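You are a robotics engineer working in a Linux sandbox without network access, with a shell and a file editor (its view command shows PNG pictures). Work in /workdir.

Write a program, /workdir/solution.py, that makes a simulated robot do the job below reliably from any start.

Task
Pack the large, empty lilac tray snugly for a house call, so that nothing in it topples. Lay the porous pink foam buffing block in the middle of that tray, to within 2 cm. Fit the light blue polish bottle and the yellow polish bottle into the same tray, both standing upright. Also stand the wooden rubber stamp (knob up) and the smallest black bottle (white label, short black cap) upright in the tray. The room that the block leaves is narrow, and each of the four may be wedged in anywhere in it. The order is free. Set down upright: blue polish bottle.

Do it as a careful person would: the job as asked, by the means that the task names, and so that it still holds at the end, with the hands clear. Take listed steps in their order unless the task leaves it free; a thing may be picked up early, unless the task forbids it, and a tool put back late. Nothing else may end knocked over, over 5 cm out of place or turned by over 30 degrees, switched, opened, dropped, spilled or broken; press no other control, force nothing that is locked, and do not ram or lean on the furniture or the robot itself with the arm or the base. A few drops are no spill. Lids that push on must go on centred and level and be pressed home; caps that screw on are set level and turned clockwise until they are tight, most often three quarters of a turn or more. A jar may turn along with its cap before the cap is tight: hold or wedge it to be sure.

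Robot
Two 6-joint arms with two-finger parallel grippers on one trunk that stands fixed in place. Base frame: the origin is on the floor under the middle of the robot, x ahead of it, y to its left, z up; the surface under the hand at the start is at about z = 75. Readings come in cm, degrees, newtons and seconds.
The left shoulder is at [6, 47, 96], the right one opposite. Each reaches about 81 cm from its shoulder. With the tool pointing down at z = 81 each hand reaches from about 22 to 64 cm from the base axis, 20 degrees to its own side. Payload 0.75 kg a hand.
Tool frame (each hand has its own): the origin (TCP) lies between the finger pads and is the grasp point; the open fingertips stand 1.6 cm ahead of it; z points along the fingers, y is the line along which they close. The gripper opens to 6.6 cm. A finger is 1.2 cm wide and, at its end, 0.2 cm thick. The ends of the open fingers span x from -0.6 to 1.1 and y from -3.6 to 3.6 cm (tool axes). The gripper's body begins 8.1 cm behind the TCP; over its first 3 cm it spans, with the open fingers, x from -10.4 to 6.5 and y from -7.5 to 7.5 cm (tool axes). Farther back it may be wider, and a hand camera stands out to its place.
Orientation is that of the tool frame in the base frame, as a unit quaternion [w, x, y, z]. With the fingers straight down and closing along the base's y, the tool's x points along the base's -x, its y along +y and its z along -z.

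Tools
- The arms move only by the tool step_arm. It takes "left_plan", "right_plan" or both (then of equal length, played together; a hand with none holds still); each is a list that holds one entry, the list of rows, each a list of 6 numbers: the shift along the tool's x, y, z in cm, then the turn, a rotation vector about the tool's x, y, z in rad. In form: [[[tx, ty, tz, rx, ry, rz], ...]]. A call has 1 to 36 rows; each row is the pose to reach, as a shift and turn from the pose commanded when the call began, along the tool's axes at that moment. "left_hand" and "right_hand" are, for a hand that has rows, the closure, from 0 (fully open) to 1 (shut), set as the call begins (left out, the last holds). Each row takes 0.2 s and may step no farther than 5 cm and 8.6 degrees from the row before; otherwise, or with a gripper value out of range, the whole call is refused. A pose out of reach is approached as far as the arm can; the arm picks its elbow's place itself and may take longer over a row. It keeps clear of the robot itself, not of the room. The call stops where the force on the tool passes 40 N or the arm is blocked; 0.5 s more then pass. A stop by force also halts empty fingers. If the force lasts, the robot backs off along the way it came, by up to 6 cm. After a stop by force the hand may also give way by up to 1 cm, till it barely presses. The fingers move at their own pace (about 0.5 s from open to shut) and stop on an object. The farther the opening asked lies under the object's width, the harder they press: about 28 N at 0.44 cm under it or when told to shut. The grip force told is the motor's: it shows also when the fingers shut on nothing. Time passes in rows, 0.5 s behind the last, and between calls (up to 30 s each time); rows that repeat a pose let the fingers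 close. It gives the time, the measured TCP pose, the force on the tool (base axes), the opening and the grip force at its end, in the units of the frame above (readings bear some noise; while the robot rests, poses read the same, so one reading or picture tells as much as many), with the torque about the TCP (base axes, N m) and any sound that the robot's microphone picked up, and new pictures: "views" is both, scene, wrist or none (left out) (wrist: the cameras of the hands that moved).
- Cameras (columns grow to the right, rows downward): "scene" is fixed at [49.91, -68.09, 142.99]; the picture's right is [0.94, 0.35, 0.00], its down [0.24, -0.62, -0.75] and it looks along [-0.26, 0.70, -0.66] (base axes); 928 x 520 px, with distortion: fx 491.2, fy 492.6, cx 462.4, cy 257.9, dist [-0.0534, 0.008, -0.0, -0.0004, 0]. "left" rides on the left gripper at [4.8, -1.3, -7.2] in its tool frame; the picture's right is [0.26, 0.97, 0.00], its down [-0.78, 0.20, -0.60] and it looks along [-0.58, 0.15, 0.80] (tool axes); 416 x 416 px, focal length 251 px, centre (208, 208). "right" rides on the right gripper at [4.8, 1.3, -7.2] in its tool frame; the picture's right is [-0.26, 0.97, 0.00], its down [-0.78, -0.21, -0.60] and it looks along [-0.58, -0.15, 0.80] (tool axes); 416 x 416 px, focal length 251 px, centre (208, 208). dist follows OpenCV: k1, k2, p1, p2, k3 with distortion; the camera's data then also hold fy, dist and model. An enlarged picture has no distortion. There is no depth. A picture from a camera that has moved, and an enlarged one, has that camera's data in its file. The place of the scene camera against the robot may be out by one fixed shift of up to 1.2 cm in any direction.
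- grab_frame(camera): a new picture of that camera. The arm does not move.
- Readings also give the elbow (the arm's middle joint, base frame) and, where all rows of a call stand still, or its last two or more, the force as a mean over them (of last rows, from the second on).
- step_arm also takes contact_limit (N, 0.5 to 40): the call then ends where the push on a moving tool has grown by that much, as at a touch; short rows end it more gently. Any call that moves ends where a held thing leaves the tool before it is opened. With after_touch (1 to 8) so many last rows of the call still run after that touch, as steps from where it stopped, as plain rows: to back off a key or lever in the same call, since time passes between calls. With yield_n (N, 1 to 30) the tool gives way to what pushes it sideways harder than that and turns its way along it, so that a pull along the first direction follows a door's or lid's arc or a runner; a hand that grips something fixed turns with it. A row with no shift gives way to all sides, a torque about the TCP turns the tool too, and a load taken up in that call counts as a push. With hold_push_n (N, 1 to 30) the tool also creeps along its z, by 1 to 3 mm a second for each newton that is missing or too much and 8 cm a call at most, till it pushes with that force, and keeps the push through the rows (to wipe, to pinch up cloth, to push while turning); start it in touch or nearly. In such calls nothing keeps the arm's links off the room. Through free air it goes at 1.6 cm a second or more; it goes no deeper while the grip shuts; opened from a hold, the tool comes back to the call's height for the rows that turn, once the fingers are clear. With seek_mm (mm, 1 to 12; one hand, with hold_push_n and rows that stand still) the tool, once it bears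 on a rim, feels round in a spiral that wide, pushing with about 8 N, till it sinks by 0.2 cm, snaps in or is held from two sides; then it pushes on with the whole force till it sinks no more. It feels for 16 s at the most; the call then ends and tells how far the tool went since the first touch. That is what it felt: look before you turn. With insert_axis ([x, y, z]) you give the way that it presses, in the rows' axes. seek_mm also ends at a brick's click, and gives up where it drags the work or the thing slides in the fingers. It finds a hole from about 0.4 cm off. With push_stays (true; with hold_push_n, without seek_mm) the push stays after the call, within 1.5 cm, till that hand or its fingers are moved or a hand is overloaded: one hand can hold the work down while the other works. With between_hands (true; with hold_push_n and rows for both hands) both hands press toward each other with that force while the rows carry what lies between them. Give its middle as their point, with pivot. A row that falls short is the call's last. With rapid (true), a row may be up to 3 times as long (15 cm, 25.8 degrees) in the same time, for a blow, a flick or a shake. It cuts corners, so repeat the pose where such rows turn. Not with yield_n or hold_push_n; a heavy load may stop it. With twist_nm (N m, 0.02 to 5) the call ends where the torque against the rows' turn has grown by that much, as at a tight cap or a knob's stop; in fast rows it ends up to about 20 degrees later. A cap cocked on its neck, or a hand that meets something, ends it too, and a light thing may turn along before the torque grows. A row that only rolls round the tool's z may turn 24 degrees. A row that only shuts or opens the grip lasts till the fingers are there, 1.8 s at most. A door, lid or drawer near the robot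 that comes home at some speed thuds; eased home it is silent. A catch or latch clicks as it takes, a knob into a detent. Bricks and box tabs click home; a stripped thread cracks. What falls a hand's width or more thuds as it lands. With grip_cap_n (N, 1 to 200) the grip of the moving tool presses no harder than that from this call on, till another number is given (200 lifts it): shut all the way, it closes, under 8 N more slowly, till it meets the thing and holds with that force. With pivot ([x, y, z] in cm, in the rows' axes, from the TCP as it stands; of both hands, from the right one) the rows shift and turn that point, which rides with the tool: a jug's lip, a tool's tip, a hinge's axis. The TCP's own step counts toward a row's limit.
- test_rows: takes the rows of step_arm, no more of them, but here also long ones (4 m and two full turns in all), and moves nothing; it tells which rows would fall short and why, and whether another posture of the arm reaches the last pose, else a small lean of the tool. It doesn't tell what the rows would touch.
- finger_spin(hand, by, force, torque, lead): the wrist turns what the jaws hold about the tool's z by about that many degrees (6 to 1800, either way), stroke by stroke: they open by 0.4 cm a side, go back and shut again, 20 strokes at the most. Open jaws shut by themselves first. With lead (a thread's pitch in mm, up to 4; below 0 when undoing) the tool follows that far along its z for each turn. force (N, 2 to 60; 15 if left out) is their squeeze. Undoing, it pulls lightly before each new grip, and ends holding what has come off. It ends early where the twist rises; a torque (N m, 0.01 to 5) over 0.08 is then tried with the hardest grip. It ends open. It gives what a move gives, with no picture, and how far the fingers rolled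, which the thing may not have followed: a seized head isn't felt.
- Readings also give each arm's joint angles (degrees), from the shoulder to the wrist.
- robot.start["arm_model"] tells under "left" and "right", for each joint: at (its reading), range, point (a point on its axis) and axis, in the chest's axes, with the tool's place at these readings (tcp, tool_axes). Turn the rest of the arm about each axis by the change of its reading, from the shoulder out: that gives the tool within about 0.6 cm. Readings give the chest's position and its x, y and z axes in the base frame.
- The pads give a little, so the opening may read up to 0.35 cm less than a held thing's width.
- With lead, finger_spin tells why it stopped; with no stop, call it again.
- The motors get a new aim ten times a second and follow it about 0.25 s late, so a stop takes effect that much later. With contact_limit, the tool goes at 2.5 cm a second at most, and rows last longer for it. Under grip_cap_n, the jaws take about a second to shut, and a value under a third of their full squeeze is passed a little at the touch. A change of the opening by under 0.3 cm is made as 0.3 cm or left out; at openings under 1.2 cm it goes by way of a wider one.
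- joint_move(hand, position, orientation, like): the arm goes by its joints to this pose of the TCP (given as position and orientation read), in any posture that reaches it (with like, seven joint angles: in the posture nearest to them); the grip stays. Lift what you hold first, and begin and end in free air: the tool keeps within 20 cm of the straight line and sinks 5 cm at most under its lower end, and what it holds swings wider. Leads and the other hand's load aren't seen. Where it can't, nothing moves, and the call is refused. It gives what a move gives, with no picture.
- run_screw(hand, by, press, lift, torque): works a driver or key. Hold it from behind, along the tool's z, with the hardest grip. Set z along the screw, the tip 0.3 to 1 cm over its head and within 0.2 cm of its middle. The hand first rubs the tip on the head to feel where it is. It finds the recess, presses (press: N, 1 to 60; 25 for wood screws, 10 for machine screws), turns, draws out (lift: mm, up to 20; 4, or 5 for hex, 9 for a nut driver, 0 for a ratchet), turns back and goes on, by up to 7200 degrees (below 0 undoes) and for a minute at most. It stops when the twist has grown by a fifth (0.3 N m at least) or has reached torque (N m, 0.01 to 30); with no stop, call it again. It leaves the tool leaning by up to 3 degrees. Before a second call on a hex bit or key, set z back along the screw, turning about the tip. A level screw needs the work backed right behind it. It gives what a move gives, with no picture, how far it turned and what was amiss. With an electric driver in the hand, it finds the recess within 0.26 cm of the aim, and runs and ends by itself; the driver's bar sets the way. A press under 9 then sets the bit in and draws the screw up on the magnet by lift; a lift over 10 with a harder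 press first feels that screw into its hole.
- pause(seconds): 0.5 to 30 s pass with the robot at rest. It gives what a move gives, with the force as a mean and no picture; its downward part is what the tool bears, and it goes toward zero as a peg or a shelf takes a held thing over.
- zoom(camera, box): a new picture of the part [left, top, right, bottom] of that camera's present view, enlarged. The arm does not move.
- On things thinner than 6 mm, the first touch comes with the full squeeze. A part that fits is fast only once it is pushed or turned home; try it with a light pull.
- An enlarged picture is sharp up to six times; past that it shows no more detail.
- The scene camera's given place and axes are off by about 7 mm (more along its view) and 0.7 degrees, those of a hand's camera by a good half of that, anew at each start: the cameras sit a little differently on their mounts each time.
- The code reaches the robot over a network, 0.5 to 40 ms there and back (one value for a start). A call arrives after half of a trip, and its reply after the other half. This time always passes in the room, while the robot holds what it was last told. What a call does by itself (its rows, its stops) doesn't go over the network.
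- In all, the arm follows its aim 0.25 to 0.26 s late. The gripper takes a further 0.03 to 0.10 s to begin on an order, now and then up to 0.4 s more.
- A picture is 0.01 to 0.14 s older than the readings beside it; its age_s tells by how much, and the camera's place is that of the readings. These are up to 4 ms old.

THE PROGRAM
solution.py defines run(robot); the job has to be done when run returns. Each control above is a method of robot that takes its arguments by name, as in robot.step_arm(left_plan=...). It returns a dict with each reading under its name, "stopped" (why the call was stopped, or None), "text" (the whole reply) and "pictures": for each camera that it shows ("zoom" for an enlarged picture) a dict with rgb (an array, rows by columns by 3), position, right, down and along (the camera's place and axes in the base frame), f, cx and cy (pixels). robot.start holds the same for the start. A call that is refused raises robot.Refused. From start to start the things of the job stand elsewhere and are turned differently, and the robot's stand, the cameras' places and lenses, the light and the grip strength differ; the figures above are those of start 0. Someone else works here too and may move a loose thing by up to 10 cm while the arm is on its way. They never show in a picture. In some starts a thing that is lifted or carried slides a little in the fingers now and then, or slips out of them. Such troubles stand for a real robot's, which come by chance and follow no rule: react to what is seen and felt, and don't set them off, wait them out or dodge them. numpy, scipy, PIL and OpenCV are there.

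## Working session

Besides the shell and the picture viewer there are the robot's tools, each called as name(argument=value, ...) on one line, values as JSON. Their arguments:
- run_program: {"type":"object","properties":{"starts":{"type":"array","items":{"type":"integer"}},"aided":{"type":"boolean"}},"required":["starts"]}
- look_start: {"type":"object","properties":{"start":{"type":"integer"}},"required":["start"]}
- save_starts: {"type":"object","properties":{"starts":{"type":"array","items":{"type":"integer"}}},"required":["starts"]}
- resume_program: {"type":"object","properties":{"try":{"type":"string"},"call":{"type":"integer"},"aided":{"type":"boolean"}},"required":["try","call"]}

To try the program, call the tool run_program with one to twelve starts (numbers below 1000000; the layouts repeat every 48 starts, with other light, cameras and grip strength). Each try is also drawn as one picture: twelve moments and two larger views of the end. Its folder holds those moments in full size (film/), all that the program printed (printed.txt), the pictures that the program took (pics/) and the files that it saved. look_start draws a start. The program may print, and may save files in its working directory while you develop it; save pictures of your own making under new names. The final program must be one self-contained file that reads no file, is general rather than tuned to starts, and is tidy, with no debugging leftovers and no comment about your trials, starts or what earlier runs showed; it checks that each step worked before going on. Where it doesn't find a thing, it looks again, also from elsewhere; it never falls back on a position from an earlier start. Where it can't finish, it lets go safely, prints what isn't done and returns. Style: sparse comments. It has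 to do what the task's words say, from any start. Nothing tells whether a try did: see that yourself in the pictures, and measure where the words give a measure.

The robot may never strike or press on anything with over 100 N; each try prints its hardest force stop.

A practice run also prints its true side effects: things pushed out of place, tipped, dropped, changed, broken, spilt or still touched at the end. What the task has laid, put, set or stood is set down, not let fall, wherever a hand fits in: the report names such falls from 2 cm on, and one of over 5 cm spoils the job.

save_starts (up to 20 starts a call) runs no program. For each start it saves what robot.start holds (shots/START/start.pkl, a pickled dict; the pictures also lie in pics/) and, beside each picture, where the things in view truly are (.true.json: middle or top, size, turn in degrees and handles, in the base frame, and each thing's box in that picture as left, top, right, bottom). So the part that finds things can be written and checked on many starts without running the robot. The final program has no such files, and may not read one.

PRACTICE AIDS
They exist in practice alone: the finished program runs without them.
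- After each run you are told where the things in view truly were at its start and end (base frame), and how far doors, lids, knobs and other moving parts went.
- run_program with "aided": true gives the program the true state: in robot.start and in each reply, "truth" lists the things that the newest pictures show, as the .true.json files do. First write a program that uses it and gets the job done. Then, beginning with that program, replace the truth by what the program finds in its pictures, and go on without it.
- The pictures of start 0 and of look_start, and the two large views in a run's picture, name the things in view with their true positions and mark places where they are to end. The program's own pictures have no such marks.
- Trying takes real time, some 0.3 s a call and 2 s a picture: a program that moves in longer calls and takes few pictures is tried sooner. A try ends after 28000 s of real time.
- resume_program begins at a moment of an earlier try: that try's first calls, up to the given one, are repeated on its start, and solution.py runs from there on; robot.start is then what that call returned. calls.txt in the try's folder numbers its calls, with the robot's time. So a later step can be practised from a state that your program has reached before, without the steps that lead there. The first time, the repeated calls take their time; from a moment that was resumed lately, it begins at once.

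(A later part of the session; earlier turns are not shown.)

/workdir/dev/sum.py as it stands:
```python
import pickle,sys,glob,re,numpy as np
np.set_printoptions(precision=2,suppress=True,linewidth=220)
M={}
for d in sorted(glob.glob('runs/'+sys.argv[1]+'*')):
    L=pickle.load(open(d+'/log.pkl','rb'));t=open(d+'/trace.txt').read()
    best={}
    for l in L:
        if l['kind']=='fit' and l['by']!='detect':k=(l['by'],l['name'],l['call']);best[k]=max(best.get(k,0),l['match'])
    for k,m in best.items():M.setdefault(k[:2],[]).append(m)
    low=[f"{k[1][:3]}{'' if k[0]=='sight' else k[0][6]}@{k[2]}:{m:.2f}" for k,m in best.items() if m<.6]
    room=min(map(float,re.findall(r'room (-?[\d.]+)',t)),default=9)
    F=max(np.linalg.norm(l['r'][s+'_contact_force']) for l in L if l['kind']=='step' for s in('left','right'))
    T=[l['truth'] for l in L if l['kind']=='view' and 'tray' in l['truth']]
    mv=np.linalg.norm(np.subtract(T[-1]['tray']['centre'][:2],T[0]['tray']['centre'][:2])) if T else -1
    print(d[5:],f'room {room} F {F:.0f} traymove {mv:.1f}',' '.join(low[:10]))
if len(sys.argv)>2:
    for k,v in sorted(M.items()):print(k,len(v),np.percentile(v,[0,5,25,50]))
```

run_program(starts=[28,29,11,24,25,26,27,31], aided=true)

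```text
start 28: the program ran to its end; ended at 351 s after 217 calls; force stops 0; side effects: none; picture: runs/018_start28/film.png
truly, at the start (base frame, cm): buffing block middle [34.2, -7.5, 76.2], turned 0.0 degrees; swab tray top [30.2, 3.3, 75.4], turned 74.0 degrees; primer bottle middle [32.0, 27.0, 77.4], turned -90.0 degrees; rubber stamp middle [43.7, -32.7, 78.3], turned 178.0 degrees; sky polish bottle middle [40.0, 18.0, 77.4], turned -90.0 degrees; lemon polish bottle middle [40.0, -18.0, 77.4], turned -90.0 degrees; lemon brush cap middle [40.0, -18.0, 78.9], turned -90.0 degrees; sky brush cap middle [40.0, 18.0, 78.9], turned -90.0 degrees; primer brush cap middle [32.0, 27.0, 78.7], turned -90.0 degrees; swab tray middle [30.2, 3.3, 75.9], turned 74.0 degrees; practice nail middle [50.5, -21.5, 78.6], turned 0.0 degrees; gold nail stand middle [50.5, -21.5, 76.8], turned 0.0 degrees; practice nail middle [51.1, -26.7, 78.6], turned 0.0 degrees; silver nail stand middle [51.1, -26.7, 76.8], turned 0.0 degrees; practice nail middle [50.5, -31.9, 78.6], turned 0.0 degrees; ninety second button middle [52.0, 39.0, 85.0], slid to -0.0 (shut 0.0, open 0.2)
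truly, at the end (base frame, cm): buffing block middle [31.2, 2.9, 76.6], turned 86.0 degrees; swab tray top [30.2, 3.2, 75.4], turned 74.0 degrees; primer bottle middle [34.1, 5.3, 77.8], turned -137.0 degrees; rubber stamp middle [28.5, 7.1, 78.7], turned -105.0 degrees; sky polish bottle middle [28.1, 4.0, 77.8], turned -118.0 degrees; lemon polish bottle middle [27.8, 0.7, 77.8], turned -72.0 degrees; ninety second button middle [52.0, 39.0, 85.0], slid to -0.0 (shut 0.0, open 0.2); sixty second button middle [52.0, 43.0, 85.0], slid to -0.0 (shut 0.0, open 0.2); thirty second button middle [52.0, 47.0, 85.0], slid to -0.0 (shut 0.0, open 0.2); practice nail middle [51.1, -37.1, 78.6], turned 0.0 degrees; practice nail middle [50.5, -31.9, 78.6], turned 0.0 degrees; black nail stand middle [51.1, -37.1, 76.8], turned 0.0 degrees; practice nail middle [51.1, -26.7, 78.6], turned 0.0 degrees; pink nail stand middle [50.5, -31.9, 76.8], turned 0.0 degrees; gel curing lamp middle [57.5, 43.0, 80.0], turned -90.0 degrees; emery board middle [48.8, -54.5, 75.2], turned -88.0 degrees
truly, parts that move: ninety second button slides from 0 (shut) to 2 (open) mm: -0 at the start, -0 to -0 on the way, -0 at the end; sixty second button slides from 0 (shut) to 2 (open) mm: -0 at the start, -0 to -0 on the way, -0 at the end; thirty second button slides from 0 (shut) to 2 (open) mm: -0 at the start, -0 to -0 on the way, -0 at the end; rhinestone box lid turns from 0 (shut) to 115 (open) degrees: -0 at the start, -0 to -0 on the way, -0 at the end
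All five things are in the tray.
[217] END real 580s

start 29: the program ran to its end; ended at 305 s after 205 calls; force stops 0; side effects: none; picture: runs/018_start29/film.png
truly, at the start (base frame, cm): buffing block middle [32.8, -20.3, 76.2], turned 0.0 degrees; swab tray top [27.2, -6.2, 75.4], turned 16.0 degrees; primer bottle middle [32.0, 27.0, 77.4], turned -90.0 degrees; rubber stamp middle [42.4, -30.2, 78.3], turned -71.0 degrees; sky polish bottle middle [40.0, 18.0, 77.4], turned -90.0 degrees; lemon polish bottle middle [40.0, -18.0, 77.4], turned -90.0 degrees; lemon brush cap middle [40.0, -18.0, 78.9], turned -90.0 degrees; practice nail middle [50.5, -21.5, 78.6], turned 0.0 degrees; practice nail middle [51.1, -26.7, 78.6], turned 0.0 degrees; sky brush cap middle [40.0, 18.0, 78.9], turned -90.0 degrees; practice nail middle [50.5, -31.9, 78.6], turned 0.0 degrees; gold nail stand middle [50.5, -21.5, 76.8], turned 0.0 degrees; silver nail stand middle [51.1, -26.7, 76.8], turned 0.0 degrees; primer brush cap middle [32.0, 27.0, 78.7], turned -90.0 degrees; pink nail stand middle [50.5, -31.9, 76.8], turned 0.0 degrees; swab tray middle [27.2, -6.2, 75.9], turned 16.0 degrees
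truly, at the end (base frame, cm): buffing block middle [27.6, -7.1, 76.6], turned 4.0 degrees; swab tray top [27.3, -6.0, 75.4], turned 16.0 degrees; primer bottle middle [24.5, -9.6, 77.8], turned -151.0 degrees; rubber stamp middle [23.1, -4.6, 78.7], turned -74.0 degrees; sky polish bottle middle [26.5, -4.1, 77.8], turned 168.0 degrees; lemon polish bottle middle [30.0, -3.4, 77.8], turned -92.0 degrees; practice nail middle [51.1, -37.1, 78.6], turned 0.0 degrees; practice nail middle [50.5, -31.9, 78.6], turned 0.0 degrees; black nail stand middle [51.1, -37.1, 76.8], turned 0.0 degrees; practice nail middle [51.1, -26.7, 78.6], turned 0.0 degrees; pink nail stand middle [50.5, -31.9, 76.8], turned 0.0 degrees; primer brush cap middle [24.5, -9.6, 79.1], turned -151.0 degrees; emery board middle [48.8, -54.5, 75.2], turned -88.0 degrees; practice nail middle [50.5, -21.5, 78.6], turned 0.0 degrees; silver nail stand middle [51.1, -26.7, 76.8], turned 0.0 degrees; gold nail stand middle [50.5, -21.5, 76.8], turned 0.0 degrees
truly, parts that move: rhinestone box lid turns from 0 (shut) to 115 (open) degrees: -0 at the start, -0 to -0 on the way, -0 at the end; ninety second button slides from 0 (shut) to 2 (open) mm: -0 at the start, -0 to -0 on the way, -0 at the end
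All five things are in the tray.
[205] END real 501s

start 11: the program ran to its end; ended at 470 s after 295 calls; force stops 0; side effects: none; picture: runs/018_start11/film.png
truly, at the start (base frame, cm): buffing block middle [26.2, -12.4, 76.2], turned 0.0 degrees; swab tray top [27.4, -0.4, 75.4], turned 106.0 degrees; primer bottle middle [32.0, 22.0, 77.4], turned -90.0 degrees; rubber stamp middle [33.8, -28.5, 78.3], turned 176.0 degrees; sky polish bottle middle [40.0, 13.0, 77.4], turned -90.0 degrees; lemon polish bottle middle [40.0, -23.0, 77.4], turned -90.0 degrees; sky brush cap middle [40.0, 13.0, 78.9], turned -90.0 degrees; primer brush cap middle [32.0, 22.0, 78.7], turned -90.0 degrees; swab tray middle [27.4, -0.4, 75.9], turned 106.0 degrees; lemon brush cap middle [40.0, -23.0, 78.9], turned -90.0 degrees; practice nail middle [50.5, -26.5, 78.6], turned 0.0 degrees; gold nail stand middle [50.5, -26.5, 76.8], turned 0.0 degrees; practice nail middle [51.1, -31.7, 78.6], turned 0.0 degrees; quilted arm rest middle [60.8, -1.6, 77.2]
truly, at the end (base frame, cm): buffing block middle [26.5, -0.6, 76.6], turned -62.0 degrees; swab tray top [27.5, -0.3, 75.4], turned 106.0 degrees; primer bottle middle [25.7, -4.9, 77.8], turned -72.0 degrees; rubber stamp middle [31.0, -3.0, 78.7], turned -74.0 degrees; sky polish bottle middle [29.8, 0.2, 77.8], turned -103.0 degrees; lemon polish bottle middle [28.4, 3.4, 77.8], turned 7.0 degrees; practice nail middle [50.5, -36.9, 78.6], turned 0.0 degrees; practice nail middle [51.1, -42.1, 78.6], turned 0.0 degrees; practice nail middle [51.1, -31.7, 78.6], turned 0.0 degrees; pink nail stand middle [50.5, -36.9, 76.8], turned 0.0 degrees; practice nail middle [50.5, -26.5, 78.6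], turned 0.0 degrees; black nail stand middle [51.1, -42.1, 76.8], turned 0.0 degrees; silver nail stand middle [51.1, -31.7, 76.8], turned 0.0 degrees; gold nail stand middle [50.5, -26.5, 76.8], turned 0.0 degrees; emery board middle [48.8, -59.5, 75.2], turned -88.0 degrees; primer brush cap middle [25.7, -4.9, 79.1], turned -72.0 degrees
truly, parts that move: thirty second button slides from 0 (shut) to 2 (open) mm: -0 at the start, -0 to -0 on the way, -0 at the end; sixty second button slides from 0 (shut) to 2 (open) mm: -0 at the start, -0 to -0 on the way, -0 at the end; ninety second button slides from 0 (shut) to 2 (open) mm: -0 at the start, -0 to -0 on the way, -0 at the end; filter drawer slides from 0 (shut) to 125 (open) mm: 0 at the start, 0 to 0 on the way, 0 at the end
Trying again: the black bottle has met something on its way down
All five things are in the tray.
[295] END real 803s

start 24: the program ran to its end; ended at 515 s after 296 calls; force stops 0; side effects: none; picture: runs/018_start24/film.png
truly, at the start (base frame, cm): buffing block middle [27.7, -19.9, 76.2], turned 0.0 degrees; swab tray top [27.8, -3.6, 75.4], turned -77.0 degrees; primer bottle middle [32.0, 27.0, 77.4], turned -90.0 degrees; rubber stamp middle [35.2, -16.7, 78.3], turned 38.0 degrees; sky polish bottle middle [40.0, 18.0, 77.4], turned -90.0 degrees; lemon polish bottle middle [40.0, -18.0, 77.4], turned -90.0 degrees; lemon brush cap middle [40.0, -18.0, 78.9], turned -90.0 degrees; practice nail middle [50.5, -21.5, 78.6], turned 0.0 degrees; sky brush cap middle [40.0, 18.0, 78.9], turned -90.0 degrees; practice nail middle [51.1, -26.7, 78.6], turned 0.0 degrees; primer brush cap middle [32.0, 27.0, 78.7], turned -90.0 degrees; practice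 nail middle [50.5, -31.9, 78.6], turned 0.0 degrees; gold nail stand middle [50.5, -21.5, 76.8], turned 0.0 degrees; silver nail stand middle [51.1, -26.7, 76.8], turned 0.0 degrees; pink nail stand middle [50.5, -31.9, 76.8], turned 0.0 degrees; practice nail middle [51.1, -37.1, 78.6], turned 0.0 degrees
truly, at the end (base frame, cm): buffing block middle [28.8, -3.2, 76.6], turned 92.0 degrees; swab tray top [27.8, -3.6, 75.4], turned -77.0 degrees; primer bottle middle [31.6, -6.4, 77.8], turned 5.0 degrees; rubber stamp middle [26.2, -7.6, 78.7], turned 104.0 degrees; sky polish bottle middle [25.6, -4.5, 77.8], turned -71.0 degrees; lemon polish bottle middle [25.4, -1.0, 77.8], turned -64.0 degrees; ninety second button middle [52.0, 39.0, 85.0], slid to -0.0 (shut 0.0, open 0.2); sixty second button middle [52.0, 43.0, 85.0], slid to -0.0 (shut 0.0, open 0.2); thirty second button middle [52.0, 47.0, 85.0], slid to -0.0 (shut 0.0, open 0.2); practice nail middle [51.1, -37.1, 78.6], turned 0.0 degrees; practice nail middle [50.5, -31.9, 78.6], turned 0.0 degrees; black nail stand middle [51.1, -37.1, 76.8], turned 0.0 degrees; practice nail middle [51.1, -26.7, 78.6], turned 0.0 degrees; pink nail stand middle [50.5, -31.9, 76.8], turned 0.0 degrees; gel curing lamp middle [57.5, 43.0, 80.0], turned -90.0 degrees; emery board middle [48.8, -54.5, 75.2], turned -88.0 degrees
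truly, parts that move: ninety second button slides from 0 (shut) to 2 (open) mm: -0 at the start, -0 to -0 on the way, -0 at the end; rhinestone box lid turns from 0 (shut) to 115 (open) degrees: -0 at the start, -0 to -0 on the way, -0 at the end; sixty second button slides from 0 (shut) to 2 (open) mm: -0 at the start, -0 to -0 on the way, -0 at the end; thirty second button slides from 0 (shut) to 2 (open) mm: -0 at the start, -0 to -0 on the way, -0 at the end; filter drawer slides from 0 (shut) to 125 (open) mm: -0 at the start, -0 to -0 on the way, -0 at the end
Trying again: the left arm was stopped: stopped in row 8 (left hand): the held thing left the tool; the commanded pose is now the measured one
Trying again: the black bottle does not stand where it was set down
All five things are in the tray.
[296] END real 784s

start 25: the program ran to its end; ended at 299 s after 205 calls; force stops 0; side effects: none; picture: runs/018_start25/film.png
truly, at the start (base frame, cm): buffing block middle [27.4, -26.0, 76.2], turned 0.0 degrees; swab tray top [36.0, -11.8, 75.4], turned -4.0 degrees; primer bottle middle [27.0, 22.0, 77.4], turned -90.0 degrees; rubber stamp middle [22.8, -31.4, 78.3], turned -24.0 degrees; sky polish bottle middle [35.0, 13.0, 77.4], turned -90.0 degrees; lemon polish bottle middle [35.0, -23.0, 77.4], turned -90.0 degrees; sky brush cap middle [35.0, 13.0, 78.9], turned -90.0 degrees; primer brush cap middle [27.0, 22.0, 78.7], turned -90.0 degrees; practice nail middle [45.5, -36.9, 78.6], turned 0.0 degrees; practice nail middle [46.1, -42.1, 78.6], turned 0.0 degrees; practice nail middle [46.1, -31.7, 78.6], turned 0.0 degrees; swab tray middle [36.0, -11.8, 75.9], turned -4.0 degrees; practice nail middle [45.5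, -26.5, 78.6], turned 0.0 degrees; lemon brush cap middle [35.0, -23.0, 78.9], turned -90.0 degrees; pink nail stand middle [45.5, -36.9, 76.8], turned 0.0 degrees; black nail stand middle [46.1, -42.1, 76.8], turned 0.0 degrees
truly, at the end (base frame, cm): buffing block middle [36.1, -10.8, 76.6], turned 7.0 degrees; swab tray top [36.1, -11.7, 75.4], turned -4.0 degrees; primer bottle middle [32.5, -8.7, 77.8], turned -54.0 degrees; rubber stamp middle [32.5, -14.4, 78.7], turned -4.0 degrees; sky polish bottle middle [35.8, -13.9, 77.8], turned -125.0 degrees; lemon polish bottle middle [39.3, -13.6, 77.8], turned -137.0 degrees; practice nail middle [45.5, -36.9, 78.6], turned 0.0 degrees; practice nail middle [46.1, -42.1, 78.6], turned 0.0 degrees; practice nail middle [46.1, -31.7, 78.6], turned 0.0 degrees; pink nail stand middle [45.5, -36.9, 76.8], turned 0.0 degrees; practice nail middle [45.5, -26.5, 78.6], turned 0.0 degrees; black nail stand middle [46.1, -42.1, 76.8], turned 0.0 degrees; silver nail stand middle [46.1, -31.7, 76.8], turned 0.0 degrees; sky brush cap middle [35.8, -13.9, 79.3], turned -125.0 degrees; gold nail stand middle [45.5, -26.5, 76.8], turned 0.0 degrees; lemon brush cap middle [39.3, -13.6, 79.3], turned -137.0 degrees
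truly, parts that move: rhinestone box lid turns from 0 (shut) to 115 (open) degrees: -0 at the start, -0 to -0 on the way, -0 at the end; ninety second button slides from 0 (shut) to 2 (open) mm: -0 at the start, -0 to -0 on the way, -0 at the end; sixty second button slides from 0 (shut) to 2 (open) mm: -0 at the start, -0 to -0 on the way, -0 at the end
All five things are in the tray.
[205] END real 464s

start 26: the program ran to its end; ended at 338 s after 219 calls; force stops 0; side effects: none; picture: runs/018_start26/film.png
truly, at the start (base frame, cm): buffing block middle [33.0, -11.1, 76.2], turned 0.0 degrees; swab tray top [43.3, -0.4, 75.4], turned -6.0 degrees; primer bottle middle [32.0, 22.0, 77.4], turned -90.0 degrees; rubber stamp middle [34.4, -22.2, 78.3], turned 16.0 degrees; sky polish bottle middle [40.0, 13.0, 77.4], turned -90.0 degrees; lemon polish bottle middle [40.0, -23.0, 77.4], turned -90.0 degrees; lemon brush cap middle [40.0, -23.0, 78.9], turned -90.0 degrees; primer brush cap middle [32.0, 22.0, 78.7], turned -90.0 degrees; practice nail middle [50.5, -26.5, 78.6], turned 0.0 degrees; sky brush cap middle [40.0, 13.0, 78.9], turned -90.0 degrees; practice nail middle [51.1, -31.7, 78.6], turned 0.0 degrees; gold nail stand middle [50.5, -26.5, 76.8], turned 0.0 degrees; practice nail middle [50.5, -36.9, 78.6], turned 0.0 degrees; silver nail stand middle [51.1, -31.7, 76.8], turned 0.0 degrees; pink nail stand middle [50.5, -36.9, 76.8], turned 0.0 degrees; practice nail middle [51.1, -42.1, 78.6], turned 0.0 degrees
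truly, at the end (base frame, cm): buffing block middle [43.5, -1.3, 76.6], turned -18.0 degrees; swab tray top [43.4, -0.3, 75.4], turned -6.0 degrees; primer bottle middle [39.5, -2.8, 77.8], turned -127.0 degrees; rubber stamp middle [40.4, 2.8, 78.7], turned 85.0 degrees; sky polish bottle middle [43.5, 2.0, 77.8], turned -82.0 degrees; lemon polish bottle middle [47.1, 1.0, 77.8], turned -11.0 degrees; practice nail middle [50.5, -36.9, 78.6], turned 0.0 degrees; practice nail middle [51.1, -42.1, 78.6], turned 0.0 degrees; practice nail middle [51.1, -31.7, 78.6], turned 0.0 degrees; pink nail stand middle [50.5, -36.9, 76.8], turned 0.0 degrees; practice nail middle [50.5, -26.5, 78.6], turned 0.0 degrees; black nail stand middle [51.1, -42.1, 76.8], turned 0.0 degrees; silver nail stand middle [51.1, -31.7, 76.8], turned 0.0 degrees; gold nail stand middle [50.5, -26.5, 76.8], turned 0.0 degrees; emery board middle [48.8, -59.5, 75.2], turned -88.0 degrees; rhinestone box lid middle [60.4, -41.5, 77.2], turned to -0.0 degrees (shut 0.0, open 115.0)
truly, parts that move: ninety second button slides from 0 (shut) to 2 (open) mm: -0 at the start, -0 to -0 on the way, -0 at the end; sixty second button slides from 0 (shut) to 2 (open) mm: -0 at the start, -0 to -0 on the way, -0 at the end; thirty second button slides from 0 (shut) to 2 (open) mm: -0 at the start, -0 to -0 on the way, -0 at the end; rhinestone box lid turns from 0 (shut) to 115 (open) degrees: -0 at the start, -0 to -0 on the way, -0 at the end
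All five things are in the tray.
[219] END real 541s

start 27: the program ran to its end; ended at 273 s after 190 calls; force stops 0; side effects: none; picture: runs/018_start27/film.png
truly, at the start (base frame, cm): buffing block middle [33.4, -11.6, 76.2], turned 0.0 degrees; swab tray top [27.4, -0.3, 75.4], turned -78.0 degrees; primer bottle middle [32.0, 22.0, 77.4], turned -90.0 degrees; rubber stamp middle [32.3, -29.6, 78.3], turned -156.0 degrees; sky polish bottle middle [40.0, 13.0, 77.4], turned -90.0 degrees; lemon polish bottle middle [40.0, -23.0, 77.4], turned -90.0 degrees; lemon brush cap middle [40.0, -23.0, 78.9], turned -90.0 degrees; sky brush cap middle [40.0, 13.0, 78.9], turned -90.0 degrees; primer brush cap middle [32.0, 22.0, 78.7], turned -90.0 degrees; swab tray middle [27.4, -0.3, 75.9], turned -78.0 degrees; practice nail middle [50.5, -26.5, 78.6], turned 0.0 degrees; practice nail middle [51.1, -31.7, 78.6], turned 0.0 degrees; gold nail stand middle [50.5, -26.5, 76.8], turned 0.0 degrees; practice nail middle [50.5, -36.9, 78.6], turned 0.0 degrees; silver nail stand middle [51.1, -31.7, 76.8], turned 0.0 degrees; pink nail stand middle [50.5, -36.9, 76.8], turned 0.0 degrees
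truly, at the end (base frame, cm): buffing block middle [28.5, 0.1, 76.6], turned 90.0 degrees; swab tray top [27.5, -0.2, 75.4], turned -78.0 degrees; primer bottle middle [31.1, -3.1, 77.8], turned -138.0 degrees; rubber stamp middle [25.7, -4.4, 78.7], turned 11.0 degrees; sky polish bottle middle [25.4, -1.0, 77.8], turned -63.0 degrees; lemon polish bottle middle [25.1, 2.7, 77.8], turned -6.0 degrees; sixty second button middle [52.0, 38.0, 85.0], slid to -0.0 (shut 0.0, open 0.2); thirty second button middle [52.0, 42.0, 85.0], slid to -0.0 (shut 0.0, open 0.2); ninety second button middle [52.0, 34.0, 85.0], slid to -0.0 (shut 0.0, open 0.2); practice nail middle [50.5, -36.9, 78.6], turned 0.0 degrees; practice nail middle [51.1, -42.1, 78.6], turned 0.0 degrees; practice nail middle [51.1, -31.7, 78.6], turned 0.0 degrees; pink nail stand middle [50.5, -36.9, 76.8], turned 0.0 degrees; practice nail middle [50.5, -26.5, 78.6], turned 0.0 degrees; black nail stand middle [51.1, -42.1, 76.8], turned 0.0 degrees; silver nail stand middle [51.1, -31.7, 76.8], turned 0.0 degrees
truly, parts that move: sixty second button slides from 0 (shut) to 2 (open) mm: -0 at the start, -0 to -0 on the way, -0 at the end; thirty second button slides from 0 (shut) to 2 (open) mm: -0 at the start, -0 to -0 on the way, -0 at the end; ninety second button slides from 0 (shut) to 2 (open) mm: -0 at the start, -0 to -0 on the way, -0 at the end
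All five things are in the tray.
[190] END real 421s

start 31: the program ran to its end; ended at 342 s after 221 calls; force stops 0; side effects: none; picture: runs/018_start31/film.png
truly, at the start (base frame, cm): buffing block middle [42.6, -17.6, 76.2], turned 0.0 degrees; swab tray top [39.8, 1.4, 75.4], turned -4.0 degrees; primer bottle middle [37.0, 22.0, 77.4], turned -90.0 degrees; rubber stamp middle [33.5, -34.4, 78.3], turned 120.0 degrees; sky polish bottle middle [45.0, 13.0, 77.4], turned -90.0 degrees; lemon polish bottle middle [45.0, -23.0, 77.4], turned -90.0 degrees; sky brush cap middle [45.0, 13.0, 78.9], turned -90.0 degrees; primer brush cap middle [37.0, 22.0, 78.7], turned -90.0 degrees; swab tray middle [39.8, 1.4, 75.9], turned -4.0 degrees; lemon brush cap middle [45.0, -23.0, 78.9], turned -90.0 degrees; quilted arm rest middle [65.8, -1.6, 77.2]; practice nail middle [55.5, -26.5, 78.6], turned 0.0 degrees; thirty second button middle [57.0, 42.0, 85.0], slid to -0.0 (shut 0.0, open 0.2); practice nail middle [56.1, -31.7, 78.6], turned 0.0 degrees; gold nail stand middle [55.5, -26.5, 76.8], turned 0.0 degrees; gel curing lamp middle [62.5, 38.0, 80.0], turned -90.0 degrees
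truly, at the end (base frame, cm): buffing block middle [40.0, 0.4, 76.6], turned -15.0 degrees; swab tray top [39.9, 1.4, 75.4], turned -4.0 degrees; primer bottle middle [36.0, -1.4, 77.8], turned -49.0 degrees; rubber stamp middle [36.7, 4.5, 78.7], turned 86.0 degrees; sky polish bottle middle [39.9, 3.7, 77.8], turned -91.0 degrees; lemon polish bottle middle [43.4, 2.9, 77.8], turned -12.0 degrees; practice nail middle [55.5, -36.9, 78.6], turned 0.0 degrees; practice nail middle [56.1, -42.1, 78.6], turned 0.0 degrees; practice nail middle [56.1, -31.7, 78.6], turned 0.0 degrees; pink nail stand middle [55.5, -36.9, 76.8], turned 0.0 degrees; practice nail middle [55.5, -26.5, 78.6], turned 0.0 degrees; black nail stand middle [56.1, -42.1, 76.8], turned 0.0 degrees; silver nail stand middle [56.1, -31.7, 76.8], turned 0.0 degrees; gold nail stand middle [55.5, -26.5, 76.8], turned 0.0 degrees; gel curing lamp middle [62.5, 38.0, 80.0], turned -90.0 degrees; emery board middle [53.8, -59.5, 75.2], turned -88.0 degrees
truly, parts that move: thirty second button slides from 0 (shut) to 2 (open) mm: -0 at the start, -0 to -0 on the way, -0 at the end; ninety second button slides from 0 (shut) to 2 (open) mm: -0 at the start, -0 to -0 on the way, -0 at the end; sixty second button slides from 0 (shut) to 2 (open) mm: -0 at the start, -0 to -0 on the way, -0 at the end
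All five things are in the tray.
[221] END real 527s
```

```bash
cd /workdir; ls; ls runs | tail -20; wc -l src/*.py; export OMP_NUM_THREADS=1; python3 dev/sum.py 018
```

```text
dev
pics
runs
shots
solution.py
src
src_013
src_016
start0
tab.py
trace.txt
015_start21
015_start22
015_start23
016_start110040
016_start120025
016_start130010
016_start140043
017_start110044
017_start120029
017_start130010
017_start400015
017_start430008
018_start11
018_start24
018_start25
018_start26
018_start27
018_start28
018_start29
018_start31
  441 src/a_vision.py
  184 src/b_arm.py
  687 src/c_job.py
 1312 total
018_start11 room 0.29 F 23 traymove 0.1 bufp@167:0.52 yelp@167:0.35 stap@167:0.25 whol@173:0.49 stap@173:0.18 stap@175:0.18 stap@177:0.20 whol@179:0.48 stap@179:0.23 whol@181:0.50
018_start24 room 0.3 F 24 traymove 0.0 bla@165:0.51 blal@186:0.33 blal@188:0.41 blal@190:0.40 bla@195:0.54
018_start25 room 0.34 F 23 traymove 0.1 
018_start26 room 0.33 F 31 traymove 0.1 bufp@159:0.58
018_start27 room 0.32 F 25 traymove 0.1 bufp@63:0.52 bufp@80:0.51
018_start28 room 0.21 F 25 traymove 0.1 blup@158:0.46 bufp@160:0.58 whol@214:0.56 yelp@214:0.58 blup@216:0.56 blap@216:0.60
018_start29 room 0.25 F 24 traymove 0.2 whol@145:0.59
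018_start31 room 0.29 F 25 traymove 0.1 
```

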